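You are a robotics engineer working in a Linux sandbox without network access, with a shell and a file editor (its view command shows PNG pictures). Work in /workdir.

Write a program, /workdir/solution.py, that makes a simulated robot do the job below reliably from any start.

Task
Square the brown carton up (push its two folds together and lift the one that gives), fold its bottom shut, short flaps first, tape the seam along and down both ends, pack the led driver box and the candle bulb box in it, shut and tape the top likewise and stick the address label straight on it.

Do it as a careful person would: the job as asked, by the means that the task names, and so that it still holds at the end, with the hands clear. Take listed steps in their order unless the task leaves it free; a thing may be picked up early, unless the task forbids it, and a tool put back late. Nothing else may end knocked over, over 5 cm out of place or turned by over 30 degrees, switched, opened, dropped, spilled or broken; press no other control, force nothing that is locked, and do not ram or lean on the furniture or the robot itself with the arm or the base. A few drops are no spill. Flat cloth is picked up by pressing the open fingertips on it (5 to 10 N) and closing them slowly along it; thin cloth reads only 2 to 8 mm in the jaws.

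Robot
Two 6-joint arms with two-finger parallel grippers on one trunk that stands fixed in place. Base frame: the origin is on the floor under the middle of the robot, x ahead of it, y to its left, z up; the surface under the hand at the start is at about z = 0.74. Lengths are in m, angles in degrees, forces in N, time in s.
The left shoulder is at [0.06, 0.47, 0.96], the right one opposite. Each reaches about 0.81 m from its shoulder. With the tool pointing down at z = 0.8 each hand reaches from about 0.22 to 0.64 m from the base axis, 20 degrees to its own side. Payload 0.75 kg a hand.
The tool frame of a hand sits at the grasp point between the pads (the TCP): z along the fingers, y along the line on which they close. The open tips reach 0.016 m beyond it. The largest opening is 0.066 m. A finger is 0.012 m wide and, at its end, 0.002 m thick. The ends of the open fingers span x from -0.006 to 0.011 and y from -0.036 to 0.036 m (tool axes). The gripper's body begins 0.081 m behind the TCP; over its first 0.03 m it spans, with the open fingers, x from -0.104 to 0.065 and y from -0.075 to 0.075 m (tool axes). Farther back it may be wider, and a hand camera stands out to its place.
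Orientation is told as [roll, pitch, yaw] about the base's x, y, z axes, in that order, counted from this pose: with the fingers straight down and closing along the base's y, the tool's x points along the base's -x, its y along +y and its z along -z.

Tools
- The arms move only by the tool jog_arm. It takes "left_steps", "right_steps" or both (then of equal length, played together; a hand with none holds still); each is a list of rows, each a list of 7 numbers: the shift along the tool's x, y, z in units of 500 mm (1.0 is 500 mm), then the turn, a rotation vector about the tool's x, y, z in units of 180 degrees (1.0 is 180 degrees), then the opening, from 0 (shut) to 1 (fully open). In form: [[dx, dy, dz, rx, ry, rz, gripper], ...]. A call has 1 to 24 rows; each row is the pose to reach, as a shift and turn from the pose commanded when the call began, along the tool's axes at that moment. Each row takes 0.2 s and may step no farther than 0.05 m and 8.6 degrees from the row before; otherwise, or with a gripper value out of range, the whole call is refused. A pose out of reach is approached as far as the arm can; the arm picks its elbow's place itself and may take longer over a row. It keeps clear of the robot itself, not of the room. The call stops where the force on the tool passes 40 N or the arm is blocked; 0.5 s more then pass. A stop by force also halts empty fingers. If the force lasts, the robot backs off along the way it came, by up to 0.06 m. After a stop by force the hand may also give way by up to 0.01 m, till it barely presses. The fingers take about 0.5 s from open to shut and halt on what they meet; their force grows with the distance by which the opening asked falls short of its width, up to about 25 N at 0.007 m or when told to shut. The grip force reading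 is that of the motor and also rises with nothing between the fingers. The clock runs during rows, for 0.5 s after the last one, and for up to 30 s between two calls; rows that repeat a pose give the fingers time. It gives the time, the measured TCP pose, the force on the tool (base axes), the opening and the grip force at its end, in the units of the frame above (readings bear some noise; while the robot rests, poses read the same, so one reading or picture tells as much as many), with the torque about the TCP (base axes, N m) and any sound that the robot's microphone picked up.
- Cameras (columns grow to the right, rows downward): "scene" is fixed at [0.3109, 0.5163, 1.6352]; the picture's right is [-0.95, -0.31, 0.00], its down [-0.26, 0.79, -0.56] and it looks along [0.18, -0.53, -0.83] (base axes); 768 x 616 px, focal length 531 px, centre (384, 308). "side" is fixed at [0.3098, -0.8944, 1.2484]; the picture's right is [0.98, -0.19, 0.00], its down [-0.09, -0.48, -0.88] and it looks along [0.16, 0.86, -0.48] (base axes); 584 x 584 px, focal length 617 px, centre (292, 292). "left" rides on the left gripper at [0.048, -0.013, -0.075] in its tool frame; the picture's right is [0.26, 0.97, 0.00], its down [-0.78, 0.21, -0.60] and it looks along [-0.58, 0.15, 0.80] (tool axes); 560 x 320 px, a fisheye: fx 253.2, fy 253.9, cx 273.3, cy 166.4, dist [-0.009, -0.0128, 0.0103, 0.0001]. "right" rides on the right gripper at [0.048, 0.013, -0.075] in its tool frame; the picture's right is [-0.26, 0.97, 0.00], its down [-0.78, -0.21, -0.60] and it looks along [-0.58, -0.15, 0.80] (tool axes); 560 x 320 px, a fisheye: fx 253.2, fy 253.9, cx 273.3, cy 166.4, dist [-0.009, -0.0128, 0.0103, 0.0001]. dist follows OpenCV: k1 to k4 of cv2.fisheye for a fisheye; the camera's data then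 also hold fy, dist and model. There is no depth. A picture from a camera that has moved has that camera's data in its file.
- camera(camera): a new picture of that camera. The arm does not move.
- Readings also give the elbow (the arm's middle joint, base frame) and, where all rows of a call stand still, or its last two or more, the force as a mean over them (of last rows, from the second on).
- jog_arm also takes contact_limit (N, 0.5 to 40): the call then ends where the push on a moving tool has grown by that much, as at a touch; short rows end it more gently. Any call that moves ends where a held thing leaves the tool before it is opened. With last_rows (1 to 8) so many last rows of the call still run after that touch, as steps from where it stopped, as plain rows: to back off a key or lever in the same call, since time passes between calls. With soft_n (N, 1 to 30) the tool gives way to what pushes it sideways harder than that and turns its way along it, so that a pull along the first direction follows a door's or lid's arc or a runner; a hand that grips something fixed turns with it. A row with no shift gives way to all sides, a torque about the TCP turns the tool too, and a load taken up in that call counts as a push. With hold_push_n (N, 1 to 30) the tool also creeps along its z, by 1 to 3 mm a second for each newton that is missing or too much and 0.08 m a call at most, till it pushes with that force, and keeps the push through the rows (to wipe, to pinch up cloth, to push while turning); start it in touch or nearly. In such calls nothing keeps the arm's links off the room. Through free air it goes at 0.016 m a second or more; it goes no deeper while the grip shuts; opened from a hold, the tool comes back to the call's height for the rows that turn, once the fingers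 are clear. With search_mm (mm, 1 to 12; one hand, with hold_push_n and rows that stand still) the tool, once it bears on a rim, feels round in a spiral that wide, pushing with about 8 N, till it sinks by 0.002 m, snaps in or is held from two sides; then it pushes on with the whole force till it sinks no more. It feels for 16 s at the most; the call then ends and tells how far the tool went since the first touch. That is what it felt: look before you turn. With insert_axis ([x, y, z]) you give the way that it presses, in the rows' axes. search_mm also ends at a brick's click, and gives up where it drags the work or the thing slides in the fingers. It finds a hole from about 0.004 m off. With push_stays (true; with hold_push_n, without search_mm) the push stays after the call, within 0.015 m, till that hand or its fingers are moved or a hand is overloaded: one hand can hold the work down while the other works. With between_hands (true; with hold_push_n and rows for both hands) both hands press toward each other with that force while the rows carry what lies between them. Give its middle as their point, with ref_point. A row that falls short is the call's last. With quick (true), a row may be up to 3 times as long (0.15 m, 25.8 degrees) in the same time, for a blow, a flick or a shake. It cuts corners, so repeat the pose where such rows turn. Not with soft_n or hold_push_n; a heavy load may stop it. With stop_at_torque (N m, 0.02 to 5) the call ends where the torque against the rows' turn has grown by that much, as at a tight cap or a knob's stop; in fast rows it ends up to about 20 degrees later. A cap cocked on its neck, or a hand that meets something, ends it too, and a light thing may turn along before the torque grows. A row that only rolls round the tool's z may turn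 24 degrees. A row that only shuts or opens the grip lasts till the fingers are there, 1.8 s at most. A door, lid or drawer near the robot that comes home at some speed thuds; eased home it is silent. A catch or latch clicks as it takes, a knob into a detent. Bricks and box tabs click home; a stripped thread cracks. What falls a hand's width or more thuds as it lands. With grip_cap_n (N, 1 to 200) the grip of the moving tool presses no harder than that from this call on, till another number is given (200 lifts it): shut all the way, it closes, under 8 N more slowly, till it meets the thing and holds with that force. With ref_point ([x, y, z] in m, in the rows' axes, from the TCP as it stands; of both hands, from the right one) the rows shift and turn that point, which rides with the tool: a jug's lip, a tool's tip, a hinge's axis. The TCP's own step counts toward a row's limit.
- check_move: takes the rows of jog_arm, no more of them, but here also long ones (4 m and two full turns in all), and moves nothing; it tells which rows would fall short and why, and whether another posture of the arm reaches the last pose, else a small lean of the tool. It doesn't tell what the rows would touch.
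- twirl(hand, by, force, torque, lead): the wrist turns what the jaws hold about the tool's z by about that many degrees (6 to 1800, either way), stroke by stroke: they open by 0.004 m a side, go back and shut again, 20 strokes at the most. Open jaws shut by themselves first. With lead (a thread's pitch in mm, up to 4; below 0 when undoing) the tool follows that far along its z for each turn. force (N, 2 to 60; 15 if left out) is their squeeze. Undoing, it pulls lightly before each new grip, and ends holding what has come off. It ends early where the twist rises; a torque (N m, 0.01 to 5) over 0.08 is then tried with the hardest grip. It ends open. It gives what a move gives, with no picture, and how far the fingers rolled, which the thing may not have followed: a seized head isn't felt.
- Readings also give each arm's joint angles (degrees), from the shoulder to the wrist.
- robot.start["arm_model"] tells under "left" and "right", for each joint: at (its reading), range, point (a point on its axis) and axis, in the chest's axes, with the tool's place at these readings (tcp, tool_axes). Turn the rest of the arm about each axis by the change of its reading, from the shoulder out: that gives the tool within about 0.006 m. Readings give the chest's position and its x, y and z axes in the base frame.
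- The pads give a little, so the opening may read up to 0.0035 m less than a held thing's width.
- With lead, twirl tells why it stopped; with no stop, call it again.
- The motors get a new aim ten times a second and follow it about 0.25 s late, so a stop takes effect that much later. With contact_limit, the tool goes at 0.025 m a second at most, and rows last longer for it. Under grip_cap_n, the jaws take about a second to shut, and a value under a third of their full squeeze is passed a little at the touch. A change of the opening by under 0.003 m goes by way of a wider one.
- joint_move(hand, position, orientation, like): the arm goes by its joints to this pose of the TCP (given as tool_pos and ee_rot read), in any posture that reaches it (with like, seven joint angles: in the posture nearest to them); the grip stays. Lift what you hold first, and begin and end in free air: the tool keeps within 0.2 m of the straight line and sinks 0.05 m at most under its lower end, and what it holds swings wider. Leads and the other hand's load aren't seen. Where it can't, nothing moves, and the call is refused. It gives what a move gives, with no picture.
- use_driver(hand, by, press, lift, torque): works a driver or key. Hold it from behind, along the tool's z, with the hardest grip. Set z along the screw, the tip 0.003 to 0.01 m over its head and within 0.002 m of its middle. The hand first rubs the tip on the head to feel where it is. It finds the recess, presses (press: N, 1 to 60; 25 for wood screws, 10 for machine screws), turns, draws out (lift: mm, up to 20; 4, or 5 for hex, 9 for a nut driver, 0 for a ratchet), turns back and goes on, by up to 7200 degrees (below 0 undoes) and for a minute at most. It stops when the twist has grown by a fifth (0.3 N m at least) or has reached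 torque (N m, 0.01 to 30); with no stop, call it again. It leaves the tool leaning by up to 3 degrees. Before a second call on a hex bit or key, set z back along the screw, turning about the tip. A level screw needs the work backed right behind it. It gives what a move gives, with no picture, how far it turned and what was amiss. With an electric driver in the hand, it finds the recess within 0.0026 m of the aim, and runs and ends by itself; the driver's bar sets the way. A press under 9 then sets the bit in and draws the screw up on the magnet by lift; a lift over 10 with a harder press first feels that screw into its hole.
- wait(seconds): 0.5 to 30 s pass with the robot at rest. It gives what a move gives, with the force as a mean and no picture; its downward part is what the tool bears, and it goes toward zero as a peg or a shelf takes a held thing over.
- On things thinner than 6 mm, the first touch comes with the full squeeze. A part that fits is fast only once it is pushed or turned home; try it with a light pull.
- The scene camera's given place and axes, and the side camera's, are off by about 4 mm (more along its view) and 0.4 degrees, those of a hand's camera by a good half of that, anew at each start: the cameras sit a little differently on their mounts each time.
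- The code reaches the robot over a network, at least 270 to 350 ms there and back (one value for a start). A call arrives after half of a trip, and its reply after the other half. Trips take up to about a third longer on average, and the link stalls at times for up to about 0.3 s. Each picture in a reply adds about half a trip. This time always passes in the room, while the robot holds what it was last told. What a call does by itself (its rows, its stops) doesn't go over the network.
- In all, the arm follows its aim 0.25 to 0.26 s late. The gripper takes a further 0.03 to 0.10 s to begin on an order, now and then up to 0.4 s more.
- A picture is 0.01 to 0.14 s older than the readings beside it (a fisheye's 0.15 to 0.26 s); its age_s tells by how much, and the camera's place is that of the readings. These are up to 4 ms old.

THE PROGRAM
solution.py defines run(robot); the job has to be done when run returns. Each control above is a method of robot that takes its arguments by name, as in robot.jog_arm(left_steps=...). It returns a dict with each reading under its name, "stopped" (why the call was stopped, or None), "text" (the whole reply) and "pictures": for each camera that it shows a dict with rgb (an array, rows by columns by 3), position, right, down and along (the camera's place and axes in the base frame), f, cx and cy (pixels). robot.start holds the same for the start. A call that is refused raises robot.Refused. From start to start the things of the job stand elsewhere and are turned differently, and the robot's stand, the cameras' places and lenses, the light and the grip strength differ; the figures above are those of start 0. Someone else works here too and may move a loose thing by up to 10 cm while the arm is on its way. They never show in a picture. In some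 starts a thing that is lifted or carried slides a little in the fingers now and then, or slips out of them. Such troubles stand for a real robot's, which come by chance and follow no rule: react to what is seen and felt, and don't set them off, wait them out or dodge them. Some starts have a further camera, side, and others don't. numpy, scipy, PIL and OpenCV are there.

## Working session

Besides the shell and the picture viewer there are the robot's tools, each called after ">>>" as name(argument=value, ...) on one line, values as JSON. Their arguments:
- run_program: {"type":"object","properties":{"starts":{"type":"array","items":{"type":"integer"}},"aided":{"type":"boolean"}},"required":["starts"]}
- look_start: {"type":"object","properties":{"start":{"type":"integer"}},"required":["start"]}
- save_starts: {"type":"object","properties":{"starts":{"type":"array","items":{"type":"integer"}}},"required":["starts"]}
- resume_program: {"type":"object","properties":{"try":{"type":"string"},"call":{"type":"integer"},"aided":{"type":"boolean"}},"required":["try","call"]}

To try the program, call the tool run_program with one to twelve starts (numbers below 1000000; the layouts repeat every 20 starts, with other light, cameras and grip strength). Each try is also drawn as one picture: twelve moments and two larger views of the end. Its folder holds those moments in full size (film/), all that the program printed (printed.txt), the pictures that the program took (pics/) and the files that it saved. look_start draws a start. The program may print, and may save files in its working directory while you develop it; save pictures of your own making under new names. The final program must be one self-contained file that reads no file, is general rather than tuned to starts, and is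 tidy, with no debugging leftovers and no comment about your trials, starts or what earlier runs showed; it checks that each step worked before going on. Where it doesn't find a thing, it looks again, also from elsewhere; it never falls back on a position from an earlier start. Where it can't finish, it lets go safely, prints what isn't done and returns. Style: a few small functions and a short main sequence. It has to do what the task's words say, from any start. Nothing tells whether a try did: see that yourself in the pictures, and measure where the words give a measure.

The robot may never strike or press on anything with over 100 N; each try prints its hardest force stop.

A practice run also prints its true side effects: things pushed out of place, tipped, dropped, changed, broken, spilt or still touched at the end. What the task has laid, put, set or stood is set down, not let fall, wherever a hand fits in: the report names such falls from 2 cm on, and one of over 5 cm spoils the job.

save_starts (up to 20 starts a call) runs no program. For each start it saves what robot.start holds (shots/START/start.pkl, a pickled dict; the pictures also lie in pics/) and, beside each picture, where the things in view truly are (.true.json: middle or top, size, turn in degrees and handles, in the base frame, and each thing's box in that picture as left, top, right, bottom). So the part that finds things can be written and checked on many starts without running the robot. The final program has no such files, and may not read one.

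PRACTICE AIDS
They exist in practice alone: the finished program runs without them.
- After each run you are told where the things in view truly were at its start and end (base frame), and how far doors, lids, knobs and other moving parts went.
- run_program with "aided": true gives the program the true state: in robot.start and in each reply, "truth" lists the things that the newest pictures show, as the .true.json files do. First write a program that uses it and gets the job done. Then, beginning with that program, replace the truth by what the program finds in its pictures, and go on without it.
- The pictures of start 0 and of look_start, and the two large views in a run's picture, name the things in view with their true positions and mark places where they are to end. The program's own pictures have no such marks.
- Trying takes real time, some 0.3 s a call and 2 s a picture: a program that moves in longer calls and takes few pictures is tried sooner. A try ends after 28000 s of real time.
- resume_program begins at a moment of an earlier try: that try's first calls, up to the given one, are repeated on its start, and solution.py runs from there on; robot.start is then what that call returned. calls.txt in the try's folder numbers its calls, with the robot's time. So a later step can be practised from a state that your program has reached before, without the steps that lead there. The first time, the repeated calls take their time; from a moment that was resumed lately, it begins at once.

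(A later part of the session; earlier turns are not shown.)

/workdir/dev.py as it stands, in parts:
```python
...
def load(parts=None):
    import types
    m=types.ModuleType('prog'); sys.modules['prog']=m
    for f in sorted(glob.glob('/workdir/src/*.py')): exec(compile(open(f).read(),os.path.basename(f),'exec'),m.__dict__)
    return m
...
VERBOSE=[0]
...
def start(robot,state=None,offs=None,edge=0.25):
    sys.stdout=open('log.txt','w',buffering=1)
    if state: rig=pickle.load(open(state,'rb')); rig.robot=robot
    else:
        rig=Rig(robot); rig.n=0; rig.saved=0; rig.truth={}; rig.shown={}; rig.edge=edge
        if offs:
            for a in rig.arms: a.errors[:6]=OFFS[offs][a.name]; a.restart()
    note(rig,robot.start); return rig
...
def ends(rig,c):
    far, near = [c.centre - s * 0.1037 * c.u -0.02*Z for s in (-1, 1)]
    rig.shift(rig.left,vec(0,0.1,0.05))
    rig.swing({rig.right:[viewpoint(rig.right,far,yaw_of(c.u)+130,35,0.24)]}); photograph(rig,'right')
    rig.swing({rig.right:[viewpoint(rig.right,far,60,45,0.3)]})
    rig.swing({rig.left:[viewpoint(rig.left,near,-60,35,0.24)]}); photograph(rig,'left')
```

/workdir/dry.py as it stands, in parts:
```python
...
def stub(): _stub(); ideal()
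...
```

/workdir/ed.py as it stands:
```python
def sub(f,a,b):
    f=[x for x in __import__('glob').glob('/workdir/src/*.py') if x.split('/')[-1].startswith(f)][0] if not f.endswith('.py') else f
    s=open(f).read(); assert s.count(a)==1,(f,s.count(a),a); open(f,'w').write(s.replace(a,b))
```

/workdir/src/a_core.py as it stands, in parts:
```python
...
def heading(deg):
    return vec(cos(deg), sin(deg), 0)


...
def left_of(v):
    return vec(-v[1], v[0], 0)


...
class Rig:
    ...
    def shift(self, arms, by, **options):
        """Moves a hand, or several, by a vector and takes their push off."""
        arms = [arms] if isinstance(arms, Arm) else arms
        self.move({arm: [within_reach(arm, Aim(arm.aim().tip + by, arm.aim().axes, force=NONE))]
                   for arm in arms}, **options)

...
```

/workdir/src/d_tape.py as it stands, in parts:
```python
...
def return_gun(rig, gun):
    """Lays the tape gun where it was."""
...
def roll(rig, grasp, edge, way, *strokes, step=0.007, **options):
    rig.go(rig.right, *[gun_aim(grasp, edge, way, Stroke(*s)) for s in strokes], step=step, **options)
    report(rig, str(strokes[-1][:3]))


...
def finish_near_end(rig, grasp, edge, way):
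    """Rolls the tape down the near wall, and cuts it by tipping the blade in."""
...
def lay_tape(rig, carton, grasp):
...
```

```bash
cd /workdir && cat src/d_tape.py src/e_pack.py; cat dev.py exp.py solution.py
```

```text
# ---------------------------------------------------------------- taping

# In the gun's own axes (x from the handle to the head, z along the roll's axle), from its middle.
ROLLER, GUN_GRASP = vec(0.141, -0.050, 0), vec(-0.050, -0.018, -0.021)

# The gun in the jaws: where the fingertips are on it, and their angle to its handle.
Grasp = namedtuple("Grasp", "tip pivot")

# The roller, from an edge of the carton: how far along the tape's way and how far up it is, the slope of
# the handle, how far its push pries the gun round between the jaws, that push, and the gun's yaw.
Stroke = namedtuple("Stroke", "along up slope pry push lift yaw", defaults=(0, 0, 0))


def gun_aim(grasp, edge, way, stroke):
    along, up, slope, pry, push, lift, yaw = stroke
    x, y = -way * cos(slope) - Z * sin(slope), -way * sin(slope) + Z * cos(slope)
    gun = rot(Z, yaw) @ np.c_[x, y, np.cross(x, y)]
    return Aim(edge + along * way + up * Z + gun @ (grasp.tip - ROLLER),
               gun @ rot(Z, -pry) @ lean(X, 90 - grasp.pivot, Y), 0, push * way + lift * Z)


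def twist(arm):
    """How far the gun has stayed pried round, from how wide it holds the jaws."""
    return np.interp(arm.width, [0.0218, 0.0224, 0.028], [0, 4, 17])


def gun_grasp(gun):
    axes = rot(Z, yaw_of(gun.u))
    return Aim(gun.centre + axes @ GUN_GRASP, axes @ lean(X, 30, Y), 0.8)


def take_gun(rig):
    """Lifts the tape gun by its handle and returns where it lay."""
    arm, gun = rig.right, find_gun(rig)
    grasp = gun_grasp(gun)
    back = grasp._replace(tip=grasp.tip - 0.06 * grasp.axes[:, 2])
    rig.approach(arm, raised(back, 0.08), back)
    rig.go(arm, grasp, step=0.015, hold=1)
    rig.go(arm, Aim(grip=0), hold=3)
    if not 0.015 < arm.width < 0.03:
        raise Trouble("the tape gun is not in the jaws")
    axes = lean(X, 40, Y)
    arm.contact, arm.load = axes.T @ (ROLLER - GUN_GRASP), (axes.T @ (0.02 * X - GUN_GRASP), 3.0)
    rig.go(arm, Aim(grasp.tip + 0.07 * Z), Aim(grasp.tip + vec(-0.02, 0, 0.16)), step=0.015)
    rig.shift(arm, vec(-0.1, 0, 0.1))
    return gun


def return_gun(rig, gun):
    """Lays the tape gun where it was."""
    arm, down = rig.right, gun_grasp(gun)._replace(grip=0)
    rig.approach(arm, down._replace(tip=down.tip + vec(-0.12, 0, 0.26)), Aim(down.tip + vec(-0.02, 0, 0.16)))
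    down = down._replace(axes=rot(Z, twist(arm)) @ down.axes)
    rig.go(arm, raised(down, 0.07), step=0.02)
    arm.contact, arm.load = NONE, (NONE, 0.0)
    rig.go(arm, raised(down, 0.004), step=0.008, hold=1)
    rig.go(arm, Aim(grip=0.8), hold=2)
    rig.shift(arm, 0.01 * Z - 0.06 * down.axes[:, 2], step=0.015)
    rig.shift(arm, 0.12 * Z)


def hold_seam(rig, carton):
    """Presses both long flaps shut with the left fingers astride the seam, toward its near end."""
    toward = rot(Z, -14) @ carton.u
    spot = Aim(carton.centre - 0.053 * carton.u + 0.008 * Z, facing(toward, 55), 1)
    rig.approach(rig.left, raised(spot, 0.09), raised(spot, 0.045))
    rig.go(rig.left, spot._replace(grip=0.85, force=-16 * Z), step=0.008, hold=1)
    if rig.left.measured()[0][2] > spot.tip[2] + 0.006:
        raise Trouble("the long flaps do not shut")


def hold_beside_seam(rig, carton):
    """Moves the left hand out of the gun's way, to press on the left flap alone."""
    inward = -left_of(carton.u)
    spot = Aim(carton.centre - 0.05 * inward + 0.008 * Z, lean(inward, 52, left_of(inward)), 0.7)
    aside = spot._replace(tip=spot.tip - 0.06 * inward + 0.03 * Z)
    rig.shift(rig.left, 0.025 * Z)
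    rig.go(rig.left, Aim(rig.left.aim().tip - 0.1 * inward), aside, raised(spot, 0.015), raised(spot, 0.004))
    rig.go(rig.left, spot._replace(force=-16 * Z), hold=1)


def roll(rig, grasp, edge, way, *strokes, step=0.007, **options):
    rig.go(rig.right, *[gun_aim(grasp, edge, way, Stroke(*s)) for s in strokes], step=step, **options)
    report(rig, str(strokes[-1][:3]))


def stick_far_end(rig, grasp, edge, way):
    """Sticks the tape's end on the far wall and rolls it up over the edge."""
    for slope in range(72, 58, -1):
        press = gun_aim(grasp, edge, way, Stroke(-0.013, -0.045, slope, 13, yaw=-9))
        if 0 < rig.right.postures(press.tip, press.axes)[1][3] < HIGH[3] - 7:
            break
    clear = lambda up: Stroke(-0.035, up, slope, -1, yaw=-9)
    rig.approach(rig.right, *[gun_aim(grasp, edge, way, clear(up)) for up in (0.05, 0)],
                 then=[gun_aim(grasp, edge, way, Stroke(0.1, 0.01, 55, 0))], step=0.015)
    rig.heard = ""
    for push in (7.5, 9.5, 11.5):
        roll(rig, grasp, edge, way, clear(-0.045), (-0.013, -0.045, slope, 13, push, 0, -9), hold=2)
        roll(rig, grasp, edge, way, (-0.013, -0.025, slope, 12, push, 1, -9), (-0.012, -0.008, slope - 2, 11, 7, 1, -6))
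        if "rip" in rig.heard:
            roll(rig, grasp, edge, way, (-0.012, 0.005, slope - 3, 6, 4, 1, -3), (-0.006, 0.017, slope - 3, 1, 1))
            return
    raise Trouble("the tape does not stick on the far wall")


def finish_near_end(rig, grasp, edge, way):
    """Rolls the tape down the near wall, and cuts it by tipping the blade in."""
    roll(rig, grasp, edge, way, (0.008, 0.016, 38, -2), (0.026, 0.002, 30, -2))
    rig.heard = ""
    for push in (6, 8, 10):
        roll(rig, grasp, edge, way, (0.026, -0.016, 24, -2), (0.011, -0.016, 24, -10, -push), hold=1)
        roll(rig, grasp, edge, way, (0.011, -0.047, 24, -10, -push))
        if "rip" in rig.heard:
            break
    for slope in range(44, 65, 4):
        roll(rig, grasp, edge, way, (0.011, -0.043, slope, -twist(rig.right), -3), turn=3, hold=1)
        if "snap" in rig.heard:
            break
    pry = -twist(rig.right)
    roll(rig, grasp, edge, way, (0.035, -0.04, 52, pry), (0.035, 0.04, 54, pry), (0, 0.06, 56, pry),
         (-0.1, 0.08, 60, pry), step=0.015)


def lay_tape(rig, carton, grasp):
    way = -carton.u
    far, near = [carton.centre + s * 0.1037 * way + 0.0037 * Z for s in (-1, 1)]
    rig.ref = far, way
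    stick_far_end(rig, grasp, far, way)
    roll(rig, grasp, far, way, (0.006, 0.016, 63, 2, 1), (0.012, 0.011, 62, 6, 1.5, -6), (0.09, 0.011, 58, 9, 1.5, -7),
         step=0.01)
    hold_beside_seam(rig, carton)
    rig.ref = near, way
    roll(rig, grasp, near, way, (-0.06, 0.011, 50, 10, 1.5, -6), (-0.01, 0.011, 44, 9, 1, -5), step=0.01)
    finish_near_end(rig, grasp._replace(tip=grasp.tip - 0.007 * X), near, way)


def tape_seam(rig, height):
    """Tapes the upper seam, from down the far wall to down the near one."""
    carton = find_carton(rig, height)
    hold_seam(rig, carton)
    gun = take_gun(rig)
    lay_tape(rig, carton, gun_in_hand(rig))
    return_gun(rig, gun)
    rig.shift(rig.left, 0.08 * Z + 0.05 * left_of(carton.u))


# ---------------------------------------------------------------- turning over and packing

def turn_over(rig):
    """Lifts the carton by its long walls and stands it on its taped bottom."""
    carton = find_carton(rig, INVERTED)
    place, u = work_place(rig)
    centre, start, end = carton.centre - 0.0505 * Z, -left_of(carton.u), -left_of(u)
    first = lambda height, half, pitch, force: clamp(centre + height * Z, start, half, pitch, ROLL * 15, force)
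    last = lambda height, half, pitch, force: clamp(place + height * Z, end, half, -pitch, ROLL * 195, force)
    carry = [first(0.07, 0.074, 0, 9)]
    carry += [clamp(place + 0.19 * Z, end, 0.074, 0, ROLL * roll, 9) for roll in range(45, 196, 30)]
    carry += [last(0.12, 0.074, 10, 9), last(0.07, 0.074, 22, 9)]
    rig.approach_both(first(0.1, 0.12, 10, 0), first(0, 0.105, 10, 0), then=carry)
    rig.both(first(0, 0.074, 10, 9), step=0.01, hold=2)
    rig.both(*carry, step=0.02, turn=5)
    rig.both(last(0.052, 0.074, 22, 9), step=0.006, hold=1)
    rig.both(last(0.056, 0.1, 22, 0), step=0.01)
    rig.both(last(0.22, 0.16, 10, 0))
"""development harness: logging, state pickles, truth stubs"""
import sys,os,glob,pickle,traceback,json,time
import numpy as np
np.set_printoptions(precision=4,suppress=True,linewidth=170)
def load(parts=None):
    import types
    m=types.ModuleType('prog'); sys.modules['prog']=m
    for f in sorted(glob.glob('/workdir/src/*.py')): exec(compile(open(f).read(),os.path.basename(f),'exec'),m.__dict__)
    return m
P=load(); from prog import *
OFFS={10:{'left':vec(0.1,0.2,-0.8,-1.0,2.0,-3.4),'right':vec(0.6,0.5,-0.3,-2.4,0.2,-0.5)},
      11:{'left':vec(1.6,0.1,-0.2,-3.4,-0.7,2.6),'right':vec(-0.9,0.2,-0.3,2.2,1.1,0.4)}}
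mm=lambda v:'['+' '.join('%d'%round(x*1000) for x in v)+']'
def note(rig,r):
    rig.tr={t['name']:t for t in r.get('truth',[])}; rig.truth.update(rig.tr); rig.last={k:v for k,v in r.items() if k not in('pictures','truth')} if 'left_ee_rot' in r else rig.last
def save(rig):
    r=rig.robot; rig.robot=None; pickle.dump(rig,open(f'state_{rig.n}.pkl','wb')); rig.robot=r
_call=Rig.call
def call(rig,name,**k):
    if rig.n>rig.saved: pass
    r=_call(rig,name,**k); rig.n+=1; note(rig,r)
    if r.get('stopped'): print('  STOPPED',rig.n,name,r['stopped'][:130])
    if name=='joint_move': print('  anchor',rig.n,k['hand'])
    for l in r['text'].split('\n'):
        if not l.startswith(('time','left_','right_','chest','taken','stops so far','stopped in','left joints allow','right joints allow')): print('  >>',rig.n,l[:170])
    return r
Rig.call=call
def saving(f):
    def g(rig,*a,**k):
        try: return f(rig,*a,**k)
        finally:
            save(rig)
            if VERBOSE[0] and f.__name__=='play': report(rig,([s.name for s in traceback.extract_stack() if s.filename[1]=='_' and s.name not in('move','go','both','shift','approach','approach_both','attempt')]or[''])[-1][:11])
    return g
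VERBOSE=[0]
Rig.play=saving(Rig.play); Rig.anchor=saving(Rig.anchor)
def true_hold(rig):
    g=rig.tr.get('blue tape gun')
    if not g: return
    p,R=rig.right.measured(); c=R.T@(vec(*g['centre'])-p); d=c-R.T@(vec(*g['handles'][0])-p)
    piv=np.degrees(np.arctan2(-d[0],d[2])); pry=np.degrees(np.arcsin(d[1]/norm(d)))-10.8
    G=(rot(Z,-pry)@lean(X,90-piv,Y)).T
    return -G.T@c,piv,pry,R@G,p+R@(c+G@ROLLER)
def rel(rig,p):
    if not hasattr(rig,'ref'): return p
    e,w=rig.ref; return vec((p-e)@w,(p-e)@left_of(w),(p-e)[2])
def report(rig,tag=''):
    s=f'[{rig.n}] {tag}'
    for a in rig.arms[rig.right.load[1]>0:]:
        p,R=a.measured(); t=f" {a.name[0].upper()}{mm(p)} e{mm(p-a.aim().tip)}"+(' w%.1f'%(a.width*1e3) if a.grip==0 and a.width>0.001 else '')
        if t!=rig.shown.get(a.name): s+=t
        rig.shown[a.name]=t
    T=rig.tr; c=T.get('brown carton')
    t=(f" c{mm(c['centre'])} y{c.get('yaw',999):.0f} t{c.get('tilt')}" if c else '')+' '+' '.join(''.join(w[0] for w in k.split()[2:4])+'%.0f'%v['now'] for k,v in sorted(T.items()) if 'now' in v and 'carton' in k and abs(v['now'])>2 and 'back wall' not in k and 'right wall' not in k)
    if t!=rig.shown.get('c'): s+=t
    rig.shown['c']=t
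    if rig.right.load[1] and true_hold(rig):
        tip,piv,pry,G,ro=true_hold(rig)
        s+=f" piv{piv:.0f} pry{pry:.1f} al{-np.degrees(np.arctan2(G[2,0],G[2,1])):.0f} roller{mm(rel(rig,ro))} tip{mm(tip)}"
    print(s)
P.report=report
def start(robot,state=None,offs=None,edge=0.25):
    sys.stdout=open('log.txt','w',buffering=1)
    if state: rig=pickle.load(open(state,'rb')); rig.robot=robot
    else:
        rig=Rig(robot); rig.n=0; rig.saved=0; rig.truth={}; rig.shown={}; rig.edge=edge
        if offs:
            for a in rig.arms: a.errors[:6]=OFFS[offs][a.name]; a.restart()
    note(rig,robot.start); return rig
# ---- truth
def t_theta(T):
    for k in('left','right'):
        if f'brown carton {k} wall' in T: return T[f'brown carton {k} wall']['now']
    return 180-T['brown carton back wall']['now']
def t_flat(rig):
    c=rig.truth['brown carton']; u=heading(c['yaw']); return Thing(at_height(c['centre'],TABLE)+0.07*u,u)
def t_tube(rig):
    c=rig.truth['brown carton']; return Tube(at_height(c['centre'],TABLE),heading(c['yaw']),t_theta(rig.tr))
def t_carton(rig,height):
    T=rig.truth; end='bottom' if height>0.88 else 'top'; F={k:T[f'brown carton {k} {end} flap'] for k in('left','right','front','back')}
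    p={k:vec(*f['pivot']) for k,f in F.items()}; c=np.mean(list(p.values()),0); u=unit(at_height(np.cross(p['front']-p['back'],Z),0))
    a=vec(*F['front']['axis']); u=unit(at_height(p['left']-p['right'],0)); u=u*np.sign(u@vec(1,-1,0))
    sh=sorted(('left','right'),key=lambda k:p[k]@u); lo=sorted(('front','back'),key=lambda k:-p[k]@left_of(u))
    return Carton(at_height(c,height),u,t_theta(T)-90,vec(*[F[k]['now'] for k in sh]),vec(*[F[k]['now'] for k in lo]))
def t_thing(rig,name):
    t=rig.truth[name]; return Thing(vec(*t['centre']),heading(t['yaw']))
def photograph(rig,name):
    p=rig.call('camera',camera=name)['pictures'][name]; save(rig); return p
def keep(rig,kind,pics,true):
    pickle.dump(dict(kind=kind,pics=pics,true=true,truth=dict(rig.truth),joints={a.name:a.joints for a in rig.arms},errors={a.name:a.errors for a in rig.arms}),open(f'look_{rig.n}_{kind}.pkl','wb'))
    print(f'[{rig.n}] look',kind,*[mm(v) if i==0 else '%.0f'%yaw_of(v) if i==1 and np.ndim(v)==1 else np.round(v) for i,v in enumerate(true)]); return true
def stub():
    P.photograph=photograph
    P.find_flat=lambda rig: keep(rig,'flat',[],t_flat(rig))
    P.find_tube=lambda rig,arms=None: keep(rig,'tube',watch(rig,t_tube(rig).centre+0.07*Z,arms or rig.arms),t_tube(rig))
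    P.find_carton=lambda rig,h: keep(rig,'carton',watch(rig,t_carton(rig,h).centre-0.03*Z,rig.arms),t_carton(rig,h))
    def find_gun(rig):
        g=Thing(vec(0.66,-0.474,0.769),heading(-3)); rig.swing({rig.right:[viewpoint(rig.right,g.centre,0,62,0.3,180)]}); p=[photograph(rig,'right')]
        return keep(rig,'gun',p,t_thing(rig,'blue tape gun') if 'blue tape gun' in rig.truth else g)
    P.find_gun=find_gun
    def gun_in_hand(rig):
        p=[photograph(rig,'right')]; h=true_hold(rig); keep(rig,'held',p,h[:2] if h else ()); return Grasp(vec(-0.049,-0.014,-0.013),50.5)
    P.gun_in_hand=gun_in_hand
def ends(rig,c):
    far, near = [c.centre - s * 0.1037 * c.u -0.02*Z for s in (-1, 1)]
    rig.shift(rig.left,vec(0,0.1,0.05))
    rig.swing({rig.right:[viewpoint(rig.right,far,yaw_of(c.u)+130,35,0.24)]}); photograph(rig,'right')
    rig.swing({rig.right:[viewpoint(rig.right,far,60,45,0.3)]})
    rig.swing({rig.left:[viewpoint(rig.left,near,-60,35,0.24)]}); photograph(rig,'left')
def main(robot):
    stub(); rig=start(robot,'/workdir/runs/067_start10/state_124.pkl'); VERBOSE[0]=0
    g=Grasp(vec(-0.056,-0.014,-0.013),50.5); edge,way=rig.ref
    for s in [(0.03,-0.045,35,-8),(0.035,-0.04,50,-8),(0.035,-0.02,50,-8),(0.035,0,50,-8),(0.035,0.02,50,-8),(0.035,0.04,50,-8),(0.02,0.055,50,-8),(0,0.07,50,-8),(-0.03,0.08,50,-8),(-0.06,0.085,50,-8),(-0.1,0.09,50,-8)]:
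        roll(rig,g,edge,way,s,step=0.015)
        if 'snap' in rig.heard and 'DRY' not in globals(): break
import sys; sys.path.insert(0,'/workdir')
from dev import *
def run(robot):
    try:
        exec(open('/workdir/exp.py').read(),globals()); main(robot)
    except Exception: print(traceback.format_exc()[-900:])
```

```bash
cd /workdir && cat dry.py ed.py last.sh crop.py; ls runs | tail -30; ls runs/062_start10 runs/067_start10 runs/060_start10 | head -120
```

```text
"""run exp.py against ideal kinematics with ideal things"""
import re,tempfile
from dev import *
import dev
from scipy.spatial.transform import Rotation as Rot
src=open('/workdir/exp.py').read(); m=re.search(r"'(/workdir/runs/[^']*pkl)'",src)
BODY=np.array([[0,0,0],[-.035,.075,-.097],[-.035,-.075,-.097],[.025,.075,-.097],[.025,-.075,-.097],[.065,0.02,-.095],[.065,-0.02,-.095],[-.11,.02,-.094],[-.11,-.02,-.094],[-.11,0,-.146],[0,0,-.2]])
class Fake:
    class Refused(Exception): pass
    def __init__(s):
        if m: r=pickle.load(open(m.group(1),'rb')); s.start=dict(r.last,truth=list(r.truth.values())); s.arms={a.name:a for a in r.arms}
        else:
            s.start=pickle.load(open('/workdir/shots/10/start.pkl','rb')); s.start['truth']=json.load(open('/workdir/shots/10/pics/000_scene.true.json'))['things']; s.arms={h:Arm(h,s.start) for h in('left','right')}
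        s.st=dict(s.start); s.sent={h:a.sent for h,a in s.arms.items()}; s.n=0; s.rows=0
    def out(s,**k): return dict(s.st,stopped=None,text='time\nheard: rip, snap',**k)
    def put(s,h,p,R):
        s.sent[h]=(p,R)
    def sync(s):
        rig=sys._getframe(2).f_locals['self']
        for a in rig.arms:
            q=a.planned-a.errors[:6]; p,R=a.forward(q); s.st[a.name+'_tool_pos']=list(p-TIP*R[:,2]); s.st[a.name+'_joint angles']=list(np.insert(q,2,0))
            s.st[a.name+'_ee_rot']=list(Rot.from_matrix(R@DOWN).as_euler('xyz',degrees=True))
    def jog_arm(s,**k):
        B={h:[s.sent[h]]*24 for h in s.sent}; w=sys._getframe(1); names=[f.name for f in traceback.extract_stack() if f.filename[1]=='_' and f.filename[0]!='a']; tag=names[-1] if names else ''
        for h in('left','right'):
            p0,R0=s.sent[h]; p0=p0-TIP*R0[:,2]; last=(p0,R0); L=[]
            for r in k.get(h+'_steps',[]):
                p,R=p0+R0@vec(*r[:3])*.5,R0@rot(vec(*r[3:6]),180)
                if norm(p-last[0])>0.05 or norm(turn_between(R,last[1]))>8.6: print('DRY: row too long',h,tag)
                s.sent[h]=(p+TIP*R[:,2],R); last=(p,R); L.append(s.sent[h]); s.rows+=1
            if L: B[h]=L; s.st[h+'_grip_width']=0.022 if 'gun' in tag else 0.05 if 'pick' in tag else 0.005
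        n=len(next(iter(k.values()))); pts={h:np.array([p+BODY@R.T for p,R in B[h][:n]]) for h in B}
        d=np.linalg.norm(pts['left'][:,1:,None]-pts['right'][:,None,1:],axis=-1).min()
        if d<0.035: print('DRY: hands near %.3f'%d,tag)
        for h in B:
            if h+'_steps' not in k: continue
            Q=pts[h][:,1:].reshape(-1,3)
            if Q[:,2].min()<0.755: print('DRY: body low',h,mm(Q[Q[:,2].argmin()]),tag)
            bad=Q[(Q[:,0]<0.21)&(Q[:,2]<0.85)]
            if len(bad): print('DRY: platform',h,mm(bad[0]),tag)
            bad=Q[(Q[:,0]>0.62+(Q[:,2]-0.74)*0.7)&(Q[:,1]>-0.1)]
            if len(bad): print('DRY: leaflet',h,mm(bad[0]),tag)
        s.sync(); return s.out()
    def joint_move(s,**k):
        R=Rot.from_euler('xyz',k['orientation'],degrees=True).as_matrix()@DOWN; s.sent[k['hand']]=(vec(*k['position'])+TIP*R[:,2],R); s.sync(); return s.out()
    def wait(s,seconds): return s.out()
    def camera(s,camera): return s.out(pictures={camera:{'rgb':0}})
def ideal(edge=None):
    """perception that returns what each step expects"""
    def carton(rig,h):
        who=sys._getframe(1).f_code.co_name; p,u=work_place(rig)
        if who=='fold_bottom_shorts': p,u=vec(p[0]+0.015,0.02,0),-Y
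        c=Carton(at_height(p,h),u,0,vec(0,0),vec(0,0)); watch(rig,c.centre-0.03*Z,rig.arms); return c
    P.photograph=photograph; P.find_carton=carton
    goal=lambda rig:vec(np.clip(rig.edge + 0.1, 0.365, 0.41), 0.04, TABLE)
    P.find_flat=lambda rig:Thing(goal(rig),-Y)
    def tube(rig,arms=None):
        t=Tube(goal(rig)+0.07*Y,-Y,37 if arms else 88); watch(rig,t.centre+0.07*Z,arms or rig.arms); return t
    P.find_tube=tube; P.gun_in_hand=lambda rig:Grasp(vec(-0.049,-0.014,-0.013),50.5)
os.chdir(tempfile.mkdtemp()); so=sys.stdout; dev.save=lambda rig:0
_stub=stub
def stub(): _stub(); ideal()
_sw=Rig.swing
def sw(rig,paths):
    _sw(rig,paths)
    if len(sys.argv)>1: print('  swing',traceback.extract_stack()[-3].name,*[a.name[0]+str(a.planned.round().astype(int).tolist()) for a in paths])
Rig.swing=sw
_pl=Rig.play
def pl(rig,tracks):
    names=[f.name for f in traceback.extract_stack() if f.filename[1]=='_']
    if 'swing' not in names:
        for a,t in tracks.items():
            Q=np.array([a.planned]+[x[0] for x in t]); m=min((Q-LOW).min(),(HIGH-Q).min()); st=max(a.stretch(*a.forward(q)) for q in Q)
            if abs(Q[:,4]).min()<10 or m<8 or st>0.585: print('DRY:',[n for n in names if n not in('move','go','both','g')][-2:],a.name,'q4 %.0f margin %.0f stretch %.3f'%(abs(Q[:,4]).min(),m,st),Q[0].round().astype(int).tolist(),Q[-1].round().astype(int).tolist())
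    _pl(rig,tracks)
Rig.play=pl
F=Fake()
try: DRY=1; exec(src,globals()); main(F); err='ok'
except Exception: err=traceback.format_exc()[-900:]
sys.stdout=so; L=open('log.txt').read().split('\n')
L=[l[:200] for l in L if l.startswith('DRY') or (len(sys.argv)>1 and 'swing' in l and not l.startswith('['))]
print('\n'.join(l for i,l in enumerate(L) if l not in L[max(i-3,0):i]),err,F.rows,'rows')
def sub(f,a,b):
    f=[x for x in __import__('glob').glob('/workdir/src/*.py') if x.split('/')[-1].startswith(f)][0] if not f.endswith('.py') else f
    s=open(f).read(); assert s.count(a)==1,(f,s.count(a),a); open(f,'w').write(s.replace(a,b))
#!/bin/bash
# last.sh [from to]: lines of the newest log
R=$(ls -d runs/* | sort -V | tail -1); echo $R $(wc -l < $R/log.txt); sed -n "${1:-1},${2:-60}p" $R/log.txt | cut -c1-190
import sys,glob,cv2,numpy as np
x0,y0,x1,y1,k,s=*map(int,sys.argv[1:6]),float(sys.argv[6])
R=sorted(glob.glob('runs/*'))[-1]; F=[f for f in sorted(glob.glob(R+'/pics/*'+(sys.argv[7] if len(sys.argv)>7 else '')+'.png')) if '/000_' not in f][-k:]
cv2.imwrite('v/a.png',np.hstack([cv2.resize(cv2.imread(f)[y0:y1,x0:x1],None,fx=s,fy=s,interpolation=cv2.INTER_CUBIC) for f in F]))
039_start10
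040_start10
041_start10
042_start10
043_start10
044_start10
045_start10
046_start10
047_start10
048_start10
049_start10
050_start10
051_start10
052_start10
053_start10
054_start10
055_start10
056_start10
057_start10
058_start10
059_start10
060_start10
061_start10
062_start10
063_start10
064_start10
065_start10
066_start10
067_start10
068_start10
runs/060_start10:
calls.txt
film
film.png
log.txt
look_110_held.pkl
pics
printed.txt
solution.py
state_110.pkl
state_112.pkl
state_113.pkl
state_114.pkl
state_115.pkl
state_116.pkl
state_117.pkl
state_118.pkl
state_119.pkl
state_120.pkl
state_121.pkl
state_123.pkl
state_124.pkl
state_125.pkl
state_126.pkl
state_127.pkl
state_128.pkl
state_129.pkl
state_130.pkl
state_131.pkl
state_132.pkl
state_133.pkl
state_134.pkl
state_135.pkl
state_136.pkl
state_137.pkl
state_138.pkl
state_139.pkl
state_141.pkl
state_142.pkl
state_143.pkl
state_144.pkl
state_145.pkl
state_146.pkl
state_147.pkl
state_148.pkl
state_149.pkl
state_150.pkl
state_151.pkl
state_153.pkl
state_154.pkl

runs/062_start10:
calls.txt
film
film.png
log.txt
pics
printed.txt
solution.py
state_126.pkl
state_127.pkl
state_128.pkl
state_129.pkl
state_130.pkl
state_131.pkl
state_132.pkl
state_133.pkl
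state_134.pkl
state_135.pkl
state_136.pkl
state_137.pkl
state_138.pkl
state_140.pkl
state_141.pkl
state_142.pkl
state_143.pkl
state_144.pkl
state_145.pkl
state_146.pkl
state_147.pkl
state_148.pkl
state_149.pkl
state_150.pkl
state_152.pkl
state_153.pkl

runs/067_start10:
calls.txt
film
film.png
log.txt
pics
printed.txt
solution.py
state_111.pkl
state_112.pkl
state_113.pkl
state_114.pkl
state_115.pkl
state_116.pkl
state_117.pkl
state_119.pkl
state_120.pkl
state_121.pkl
state_122.pkl
state_123.pkl
state_124.pkl
state_125.pkl
state_126.pkl
state_127.pkl
state_128.pkl
state_129.pkl
state_130.pkl
state_131.pkl
state_133.pkl
state_134.pkl
state_135.pkl
state_136.pkl
state_137.pkl
state_138.pkl
```

```bash
cd /workdir && cat > exp.py <<'E'
def main(robot):
    stub(); rig=start(robot,'/workdir/runs/060_start10/state_110.pkl'); VERBOSE[0]=0
    c=pickle.load(open(sorted(glob.glob('/workdir/runs/054_start10/look_*_carton.pkl'),key=lambda s:int(s.split('look_')[1].split('_')[0]))[-1],'rb'))['true']
    lay_tape(rig,c,Grasp(vec(-0.049,-0.014,-0.013),50.5))
    return_gun(rig,Thing(vec(0.66,-0.474,0.769),heading(-3)))
    rig.shift(rig.left, 0.08 * Z + 0.05 * left_of(c.u))
    ends(rig,c)
E
ls runs/054_start10/look*; python3 dry.py; cat runs/060_start10/calls.txt | sed -n 105,114p | cut -c1-150
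```

```text
runs/054_start10/look_103_gun.pkl
runs/054_start10/look_26_flat.pkl
runs/054_start10/look_47_tube.pkl
runs/054_start10/look_61_tube.pkl
runs/054_start10/look_72_carton.pkl
runs/054_start10/look_86_carton.pkl
runs/054_start10/look_96_carton.pkl
 ok 346 rows
105 239.5 s jog_arm
106 241.3 s jog_arm
107 243.1 s jog_arm
108 246.4 s jog_arm
109 248.2 s jog_arm
110 248.6 s camera
111 254.3 s jog_arm
112 255.4 s jog_arm
113 257.7 s jog_arm
114 260.2 s jog_arm
```

>>> resume_program(try="060_start10", call=110, aided=true)

```text
start 10: the program ran to its end; ended at 352 s after 35 calls; force stops 0; side effects: none; picture: runs/069_start10/film.png
truly, at the start (base frame, m): brown carton middle [0.378, 0.083, 0.742], turned 9.0 degrees; led driver box middle [0.314, -0.302, 0.76], turned 55.0 degrees; brown carton inside top [0.385, 0.039, 0.813], turned 9.0 degrees; candle bulb box middle [0.453, -0.313, 0.76], turned 69.0 degrees; address label middle [0.622, -0.304, 0.815], turned -84.0 degrees; brown carton left bottom flap middle [0.362, -0.003, 0.748], turned to 0.0 degrees (shut 90.0, open 0.0); brown carton left wall middle [0.348, 0.078, 0.748], turned to 2.0 degrees (shut 90.0, open 0.0); brown carton front bottom flap middle [0.392, -0.002, 0.742], turned to 0.0 degrees (shut 90.0, open 0.0); brown carton left top flap middle [0.335, 0.16, 0.748], turned to 0.0 degrees (shut 90.0, open 0.0); brown carton front top flap middle [0.364, 0.168, 0.742], turned to 0.0 degrees (shut 90.0, open 0.0); label feeder middle [0.648, -0.301, 0.777], turned -84.0 degrees; brown carton back wall middle [0.516, 0.106, 0.751], turned to 178.0 degrees (shut 90.0, open 0.0); brown carton back bottom flap middle [0.53, 0.021, 0.751], turned to 0.0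 degrees (shut 90.0, open 0.0); brown carton back top flap middle [0.502, 0.191, 0.751], turned to 0.0 degrees (shut 90.0, open 0.0); brown carton right bottom flap middle [0.559, 0.03, 0.744], turned to -0.0 degrees (shut 90.0, open 0.0); brown carton right top flap middle [0.532, 0.192, 0.744], turned to -0.0 degrees (shut 90.0, open 0.0)
truly, at the end (base frame, m): brown carton middle [0.313, -0.079, 0.861], turned -31.0 degrees; led driver box middle [0.314, -0.302, 0.76], turned 55.0 degrees; brown carton inside top [0.35, -0.018, 0.906], turned -31.0 degrees; candle bulb box middle [0.453, -0.313, 0.76], turned 69.0 degrees; address label middle [0.622, -0.304, 0.815], turned -84.0 degrees; brown carton left wall middle [0.266, 0.034, 0.861], turned to 87.2 degrees (shut 90.0, open 0.0); brown carton left bottom flap middle [0.295, 0.014, 0.9], turned to 102.8 degrees (shut 90.0, open 0.0); brown carton front bottom flap middle [0.331, -0.048, 0.912], turned to 90.5 degrees (shut 90.0, open 0.0); brown carton right bottom flap middle [0.411, -0.053, 0.9], turned to 102.8 degrees (shut 90.0, open 0.0); brown carton left top flap middle [0.266, 0.034, 0.779], turned to 0.0 degrees (shut 90.0, open 0.0); brown carton right wall middle [0.44, -0.072, 0.861], turned to 87.2 degrees (shut 90.0, open 0.0); brown carton back bottom flap middle [0.374, 0.01, 0.912], turned to 90.7 degrees (shut 90.0, open 0.0); brown carton back wall middle [0.393, 0.04, 0.861], turned to 92.8 degrees (shut 90.0, open 0.0); brown carton front top flap middle [0.313, -0.079, 0.775], turned to 0.8 degrees (shut 90.0, open 0.0); brown carton back top flap middle [0.393, 0.04, 0.775], turned to 1.1 degrees (shut 90.0, open 0.0); brown carton right top flap middle [0.44, -0.072, 0.779], turned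 to -0.0 degrees (shut 90.0, open 0.0)
truly, parts that move: brown carton left bottom flap turns from 90 (shut) to 0 (open) degrees: 0 at the start, 0 to 102.8 on the way, 102.8 at the end; brown carton left wall turns from 90 (shut) to 0 (open) degrees: 2 at the start, 2 to 87.2 on the way, 87.2 at the end; brown carton front bottom flap turns from 90 (shut) to 0 (open) degrees: 0 at the start, 0 to 90.7 on the way, 90.5 at the end; brown carton left top flap turns from 90 (shut) to 0 (open) degrees: 0 at the start, 0 to 0 on the way, 0 at the end; brown carton front top flap turns from 90 (shut) to 0 (open) degrees: 0 at the start, 0 to 3.1 on the way, 0.8 at the end; brown carton back wall turns from 90 (shut) to 0 (open) degrees: 178 at the start, 92.8 to 178 on the way, 92.8 at the end; brown carton back bottom flap turns from 90 (shut) to 0 (open) degrees: 0 at the start, 0 to 90.7 on the way, 90.7 at the end; brown carton back top flap turns from 90 (shut) to 0 (open) degrees: 0 at the start, -1.1 to 1.1 on the way, 1.1 at the end
```

```bash
cd /workdir && ./last.sh 1 60; python3 crop.py 0 0 560 320 2 1
```

```text
runs/069_start10 20
  >> 114 heard: rip
[114] (-0.013, -0.045, 68) R[438 -50 1062] e[7 -3 2] w25.0 c[311 -81 861] y-31 t90 bb91 fb91 ft3 lb103 lw87 rb103 piv48 pry11.3 al71 roller[-15 -14 -45] tip[-49 -17 -12]
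  >> 115 heard: rip
[115] (-0.012, -0.008, 66) R[424 -41 1092] e[0 2 -4] w25.7 piv48 pry13.0 al66 roller[-14 -10 -11] tip[-49 -17 -12]
[116] (-0.006, 0.017, 65) R[408 -36 1119] e[-4 6 -1] w22.2 c[312 -81 861] y-31 t90 bb91 fb91 ft2 lb103 lw87 rb103 piv47 pry3.0 al64 roller[-2 -15 14] tip[-51 -14 -14]
  >> 117 heard: rip, rip
[117] (0.09, 0.011, 58) R[308 21 1106] e[-3 2 0] w23.8 piv48 pry9.3 al57 roller[87 -8 11] tip[-51 -15 -14]
  >> 122 heard: rip, rip, rip
[122] (-0.01, 0.011, 44) R[179 98 1083] e[-4 1 -1] w24.2 c[313 -79 861] y-31 t90 bb91 fb91 lb103 lw87 rb103 piv48 pry9.0 al44 roller[-10 -6 9] tip[-51 -15 -14]
[123] (0.026, 0.002, 30) R[115 136 1048] e[-2 0 1] w21.8 piv50 pry2.0 al27 roller[26 0 12] tip[-51 -13 -15]
  >> 124 heard: snap
[124] (0.011, -0.016, 24) R[147 127 1009] e[28 -9 -3] w21.8 piv50 pry1.8 al11 roller[-33 4 21] tip[-51 -14 -15]
[125] (0.011, -0.047, 24) R[146 130 989] e[27 -6 7] w21.8 piv50 pry2.2 al8 roller[-34 3 10] tip[-51 -14 -15]
  >> 126 heard: rip, rip, snap
[126] (0.011, -0.016, 24) R[154 124 1011] e[35 -11 -1] w21.8 piv50 pry2.2 al10 roller[-39 9 27] tip[-50 -13 -16]
[127] (0.011, -0.047, 24) R[153 126 988] e[34 -9 7] w21.8 piv51 pry1.9 al8 roller[-41 5 10] tip[-51 -14 -15]
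  >> 128 heard: rip
[128] (0.011, -0.043, 44) R[179 105 1048] e[19 -5 13] w23.8 piv53 pry9.7 al28 roller[-44 5 12] tip[-52 -15 -15]
  >> 129 heard: rip, snap
[129] (-0.1, 0.08, 60) R[299 29 1180] e[1 2 -3] w21.8 piv51 pry-0.4 al54 roller[-117 2 85] tip[-54 -12 -15]
```

View /workdir/v/a.png

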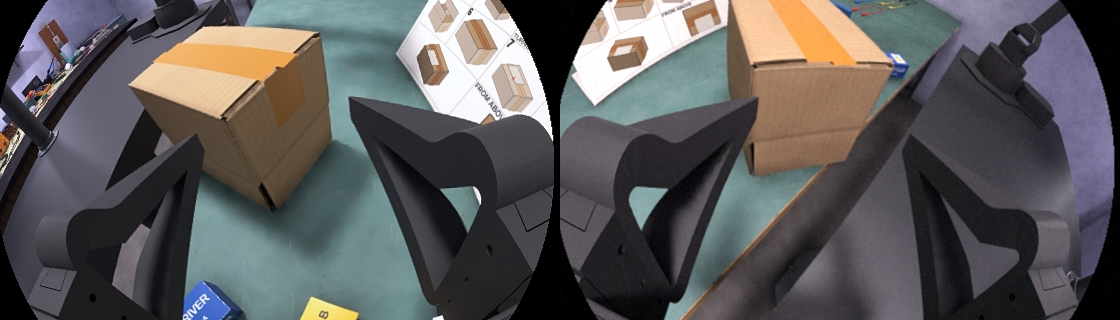

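```bash
cd /workdir && for r in 060 062 067; do echo $r; grep -E "roller|heard" runs/${r}_start10/log.txt | cut -c1-200 | sed 's/c\[.*rb103//' | tail -22; done
```

```text
060
[117] (-0.012, -0.008, 67) R[423 -43 1093] e[-3 4 -3] w25.0 piv49 pry11.9 al66 roller[-13 -7 -9] tip[-49 -16 -12]
[118] (-0.006, 0.016, 66) R[414 -42 1117] e[-1 2 -3] w21.8  piv48 pry1.7 al65 roller[-9 -9 12] tip[-51 -13 -13]
  >> 119 heard: rip
[119] (0.002, 0.011, 62) R[403 -41 1100] e[6 -8 -10] w22.2 piv47 pry3.5 al62 roller[-10 -1 -1] tip[-51 -14 -13]
  >> 120 heard: rip, rip
[120] (0.09, 0.011, 58) R[307 21 1103] e[-3 2 -4] w25.7 piv47 pry12.5 al54 roller[75 -9 11] tip[-53 -17 -13]
  >> 121 heard: rip
  >> 125 heard: rip, rip, rip
[125] (-0.003, 0.011, 42) R[164 107 1077] e[-9 4 -3] w25.7  piv48 pry12.6 al40 roller[-4 -7 9] tip[-54 -17 -14]
[126] (0.024, -0.008, 40) R[141 121 1057] e[-4 1 0] w21.8 piv50 pry0.2 al36 roller[13 3 -5] tip[-56 -13 -17]
  >> 127 heard: rip
[127] (0.011, -0.008, 40) R[166 107 1056] e[10 -6 0] w27.7 piv58 pry-16.4 al46 roller[18 33 -31] tip[-61 -9 -20]
  >> 129 heard: snap
[129] (0.011, -0.03, 40) R[161 111 1050] e[4 -2 15] w27.7 piv60 pry-17.1 al45 roller[18 33 -35] tip[-61 -10 -19]
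[130] (0.011, -0.052, 40) R[164 109 1016] e[7 -4 3] w27.3  piv59 pry-16.8 al46 roller[19 36 -70] tip[-61 -10 -20]
[132] (0.011, -0.052, 44) R[171 104 1022] e[5 -3 1] w27.3 piv60 pry-17.0 al49 roller[21 38 -71] tip[-62 -9 -20]
[133] (0.011, -0.052, 48) R[177 99 1031] e[2 -3 2] w27.3 piv59 pry-17.4 al54 roller[26 36 -69] tip[-62 -10 -20]
[134] (0.011, -0.052, 52) R[184 95 1039] e[-1 -1 4] w27.3 piv59 pry-17.2 al57 roller[27 35 -66] tip[-63 -10 -20]
[135] (0.011, -0.052, 56) R[192 89 1046] e[-3 0 5] w27.3 piv59 pry-17.1 al61 roller[31 35 -63] tip[-62 -10 -20]
[136] (0.011, -0.052, 60) R[201 83 1053] e[-6 1 7] w27.3 piv59 pry-16.8 al65 roller[34 35 -60] tip[-62 -10 -20]
[137] (0.011, -0.052, 64) R[210 77 1059] e[-7 1 10] w27.3 piv59 pry-17.3 al70 roller[39 34 -57] tip[-62 -9 -20]
[139] (-0.1, 0.09, 55) R[289 35 1178] e[1 2 -4] w24.2 piv52 pry-10.2 al62 roller[-81 10 66] tip[-62 -10 -19]
062
[126] (0.024, -0.016, 38) R[136 125 1048] e[-1 0 0] w21.8  piv50 pry-1.5 al38 roller[26 2 -19] tip[-56 -13 -17]
[127] (0.011, -0.018, 38) R[147 119 1043] e[-1 0 -3] w22.2 piv49 pry-1.8 al39 roller[15 0 -25] tip[-56 -13 -17]
[128] (0.011, -0.018, 38) R[149 117 1047] e[2 -2 1] w22.6 piv50 pry-3.4 al40 roller[12 4 -24] tip[-58 -12 -17]
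[129] (0.011, -0.018, 38) R[151 117 1049] e[4 -2 3] w23.0  piv50 pry-5.7 al40 roller[13 4 -24] tip[-57 -12 -17]
[130] (0.011, -0.018, 38) R[152 117 1053] e[5 -1 7] w23.8 piv51 pry-8.1 al41 roller[14 4 -23] tip[-58 -12 -17]
[131] (0.011, -0.018, 38) R[154 115 1049] e[6 -3 3] w25.0 piv52 pry-10.2 al42 roller[14 9 -27] tip[-59 -12 -17]
[132] (0.011, -0.018, 38) R[155 115 1050] e[7 -3 4] w25.7 piv53 pry-11.9 al42 roller[14 15 -28] tip[-60 -10 -18]
  >> 133 heard: rip
[133] (0.011, -0.035, 38) R[155 115 1030] e[7 -4 1] w26.1 piv54 pry-13.5 al42 roller[15 18 -49] tip[-60 -10 -19]
[134] (0.011, -0.052, 38) R[155 114 1014] e[7 -4 2] w26.1 piv54 pry-13.7 al42 roller[15 20 -66] tip[-61 -10 -19]
  >> 136 heard: snap
[136] (0.011, -0.052, 44) R[168 106 1023] e[6 -4 -2] w26.1  piv54 pry-13.7 al48 roller[17 21 -67] tip[-60 -10 -19]
[138] (-0.1, 0.09, 55) R[286 36 1183] e[1 1 -4] w24.6 piv49 pry-10.3 al62 roller[-77 -2 72] tip[-59 -10 -18]
067
[113] (-0.013, -0.045, 68) R[435 -51 1061] e[5 -3 1] w24.6  piv48 pry10.2 al70 roller[-15 -12 -46] tip[-49 -16 -12]
  >> 114 heard: rip
[114] (-0.012, -0.008, 66) R[422 -42 1093] e[-1 3 -3] w25.4 piv48 pry12.0 al66 roller[-12 -8 -10] tip[-49 -17 -13]
[115] (-0.006, 0.017, 65) R[408 -37 1119] e[-3 5 0] w22.2  piv48 pry2.1 al65 roller[-1 -12 15] tip[-50 -14 -14]
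  >> 116 heard: rip, rip
[116] (0.09, 0.011, 58) R[309 20 1104] e[-1 1 -2] w23.8 piv49 pry8.9 al57 roller[87 -6 10] tip[-49 -15 -14]
  >> 121 heard: rip, rip, rip
[121] (-0.003, 0.011, 42) R[160 106 1067] e[-13 3 -13] w23.0  piv54 pry-4.1 al59 roller[61 19 -35] tip[-55 -13 -15]
[122] (0.026, 0.002, 30) R[115 136 1048] e[-3 0 2] w22.6 piv52 pry-4.3 al34 roller[42 8 -5] tip[-52 -13 -15]
  >> 123 heard: rip
[123] (0.011, -0.016, 24) R[126 131 1010] e[6 -4 -2] w25.7 piv55 pry-12.3 al27 roller[15 21 -27] tip[-54 -11 -17]
[124] (0.011, -0.047, 24) R[128 132 982] e[8 -4 1] w25.7 piv56 pry-13.6 al28 roller[17 22 -59] tip[-54 -11 -17]
[125] (0.011, -0.043, 44) R[175 105 1032] e[14 -5 -3] w26.1 piv56 pry-13.9 al51 roller[24 22 -59] tip[-56 -11 -17]
[126] (0.011, -0.043, 48) R[184 100 1040] e[13 -4 -3] w26.1 piv56 pry-13.2 al54 roller[22 21 -57] tip[-56 -12 -17]
[127] (0.011, -0.043, 52) R[195 93 1047] e[13 -5 -3] w25.7 piv55 pry-13.5 al58 roller[22 20 -55] tip[-56 -11 -16]
[128] (0.011, -0.043, 56) R[205 86 1053] e[12 -5 -2] w25.7 piv55 pry-13.4 al62 roller[23 20 -53] tip[-56 -11 -17]
[129] (0.011, -0.043, 60) R[214 80 1060] e[10 -4 -1] w25.7 piv55 pry-12.8 al66 roller[24 20 -50] tip[-56 -11 -17]
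[130] (0.011, -0.043, 64) R[223 75 1064] e[8 -3 -1] w25.7 piv55 pry-13.1 al70 roller[27 19 -48] tip[-57 -11 -17]
  >> 131 heard: snap
[131] (-0.1, 0.09, 55) R[286 36 1183] e[2 0 -4] w24.6 piv52 pry-9.6 al61 roller[-78 9 78] tip[-55 -11 -16]
```

```bash
cd /workdir && python3 - <<'E'
from ed import sub
sub('d','''    roll(rig, grasp, edge, way, (0.008, 0.016, 38, -2), (0.026, 0.002, 30, -2))
    rig.heard = ""
    for push in (6, 8, 10):
        roll(rig, grasp, edge, way, (0.026, -0.016, 24, -2), (0.011, -0.016, 24, -10, -push), hold=1)
''','''    roll(rig, grasp, edge, way, (0.008, 0.016, 38, 1), (0.026, 0.002, 30, 1))
    rig.heard = ""
    for push in (6, 8, 10):
        roll(rig, grasp, edge, way, (0.026, -0.021, 24, 1))
        roll(rig, grasp, edge, way, (0.011, -0.021, 24, 0, -1.5), hold=1)
        roll(rig, grasp, edge, way, (0.011, -0.022, 24, -9, -push), hold=1)
''')
sub('d','grasp.tip - 0.007 * X','grasp.tip - 0.003 * X')
E
cat > exp.py <<'E'
def main(robot):
    stub(); rig=start(robot,'/workdir/runs/069_start10/state_122.pkl'); VERBOSE[0]=0
    c=pickle.load(open('/workdir/runs/054_start10/look_96_carton.pkl','rb'))['true']
    finish_near_end(rig,Grasp(vec(-0.052,-0.014,-0.013),50.5),*rig.ref)
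    return_gun(rig,Thing(vec(0.66,-0.474,0.769),heading(-3)))
    rig.shift(rig.left, 0.08 * Z + 0.05 * left_of(c.u))
    ends(rig,c)
E
python3 dry.py
```

```text
 ok 207 rows
```

>>> resume_program(try="069_start10", call=122, aided=true)

```text
start 10: the program ran to its end; ended at 352 s after 25 calls; force stops 0; side effects: none; picture: runs/070_start10/film.png
truly, at the start (base frame, m): brown carton middle [0.378, 0.083, 0.742], turned 9.0 degrees; led driver box middle [0.314, -0.302, 0.76], turned 55.0 degrees; brown carton inside top [0.385, 0.039, 0.813], turned 9.0 degrees; candle bulb box middle [0.453, -0.313, 0.76], turned 69.0 degrees; address label middle [0.622, -0.304, 0.815], turned -84.0 degrees; brown carton left bottom flap middle [0.362, -0.003, 0.748], turned to 0.0 degrees (shut 90.0, open 0.0); brown carton left wall middle [0.348, 0.078, 0.748], turned to 2.0 degrees (shut 90.0, open 0.0); brown carton front bottom flap middle [0.392, -0.002, 0.742], turned to 0.0 degrees (shut 90.0, open 0.0); brown carton left top flap middle [0.335, 0.16, 0.748], turned to 0.0 degrees (shut 90.0, open 0.0); brown carton front top flap middle [0.364, 0.168, 0.742], turned to 0.0 degrees (shut 90.0, open 0.0); label feeder middle [0.648, -0.301, 0.777], turned -84.0 degrees; brown carton back wall middle [0.516, 0.106, 0.751], turned to 178.0 degrees (shut 90.0, open 0.0); brown carton back bottom flap middle [0.53, 0.021, 0.751], turned to 0.0 degrees (shut 90.0, open 0.0); brown carton back top flap middle [0.502, 0.191, 0.751], turned to 0.0 degrees (shut 90.0, open 0.0); brown carton right bottom flap middle [0.559, 0.03, 0.744], turned to -0.0 degrees (shut 90.0, open 0.0); brown carton right top flap middle [0.532, 0.192, 0.744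], turned to -0.0 degrees (shut 90.0, open 0.0)
truly, at the end (base frame, m): brown carton middle [0.313, -0.079, 0.861], turned -31.0 degrees; led driver box middle [0.314, -0.302, 0.76], turned 55.0 degrees; brown carton inside top [0.35, -0.018, 0.906], turned -31.0 degrees; candle bulb box middle [0.453, -0.313, 0.76], turned 69.0 degrees; address label middle [0.622, -0.304, 0.815], turned -84.0 degrees; brown carton left wall middle [0.266, 0.033, 0.861], turned to 87.2 degrees (shut 90.0, open 0.0); brown carton left bottom flap middle [0.295, 0.014, 0.9], turned to 102.8 degrees (shut 90.0, open 0.0); brown carton front bottom flap middle [0.332, -0.049, 0.912], turned to 90.5 degrees (shut 90.0, open 0.0); brown carton right bottom flap middle [0.411, -0.053, 0.9], turned to 102.8 degrees (shut 90.0, open 0.0); brown carton left top flap middle [0.266, 0.033, 0.779], turned to 0.0 degrees (shut 90.0, open 0.0); brown carton right wall middle [0.44, -0.072, 0.861], turned to 87.2 degrees (shut 90.0, open 0.0); brown carton back bottom flap middle [0.375, 0.01, 0.912], turned to 90.7 degrees (shut 90.0, open 0.0); brown carton back wall middle [0.393, 0.04, 0.861], turned to 92.8 degrees (shut 90.0, open 0.0); brown carton front top flap middle [0.314, -0.079, 0.775], turned to 0.7 degrees (shut 90.0, open 0.0); brown carton back top flap middle [0.393, 0.04, 0.775], turned to 1.1 degrees (shut 90.0, open 0.0); brown carton right top flap middle [0.44, -0.072, 0.779], turned to -0.0 degrees (shut 90.0, open 0.0)
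truly, parts that move: brown carton left bottom flap turns from 90 (shut) to 0 (open) degrees: 0 at the start, 0 to 102.8 on the way, 102.8 at the end; brown carton left wall turns from 90 (shut) to 0 (open) degrees: 2 at the start, 2 to 87.2 on the way, 87.2 at the end; brown carton front bottom flap turns from 90 (shut) to 0 (open) degrees: 0 at the start, 0 to 90.7 on the way, 90.5 at the end; brown carton left top flap turns from 90 (shut) to 0 (open) degrees: 0 at the start, 0 to 0 on the way, 0 at the end; brown carton front top flap turns from 90 (shut) to 0 (open) degrees: 0 at the start, 0 to 3.1 on the way, 0.7 at the end; brown carton back wall turns from 90 (shut) to 0 (open) degrees: 178 at the start, 92.8 to 178 on the way, 92.8 at the end; brown carton back bottom flap turns from 90 (shut) to 0 (open) degrees: 0 at the start, 0 to 90.7 on the way, 90.7 at the end; brown carton back top flap turns from 90 (shut) to 0 (open) degrees: 0 at the start, -1.1 to 1.1 on the way, 1.1 at the end
```

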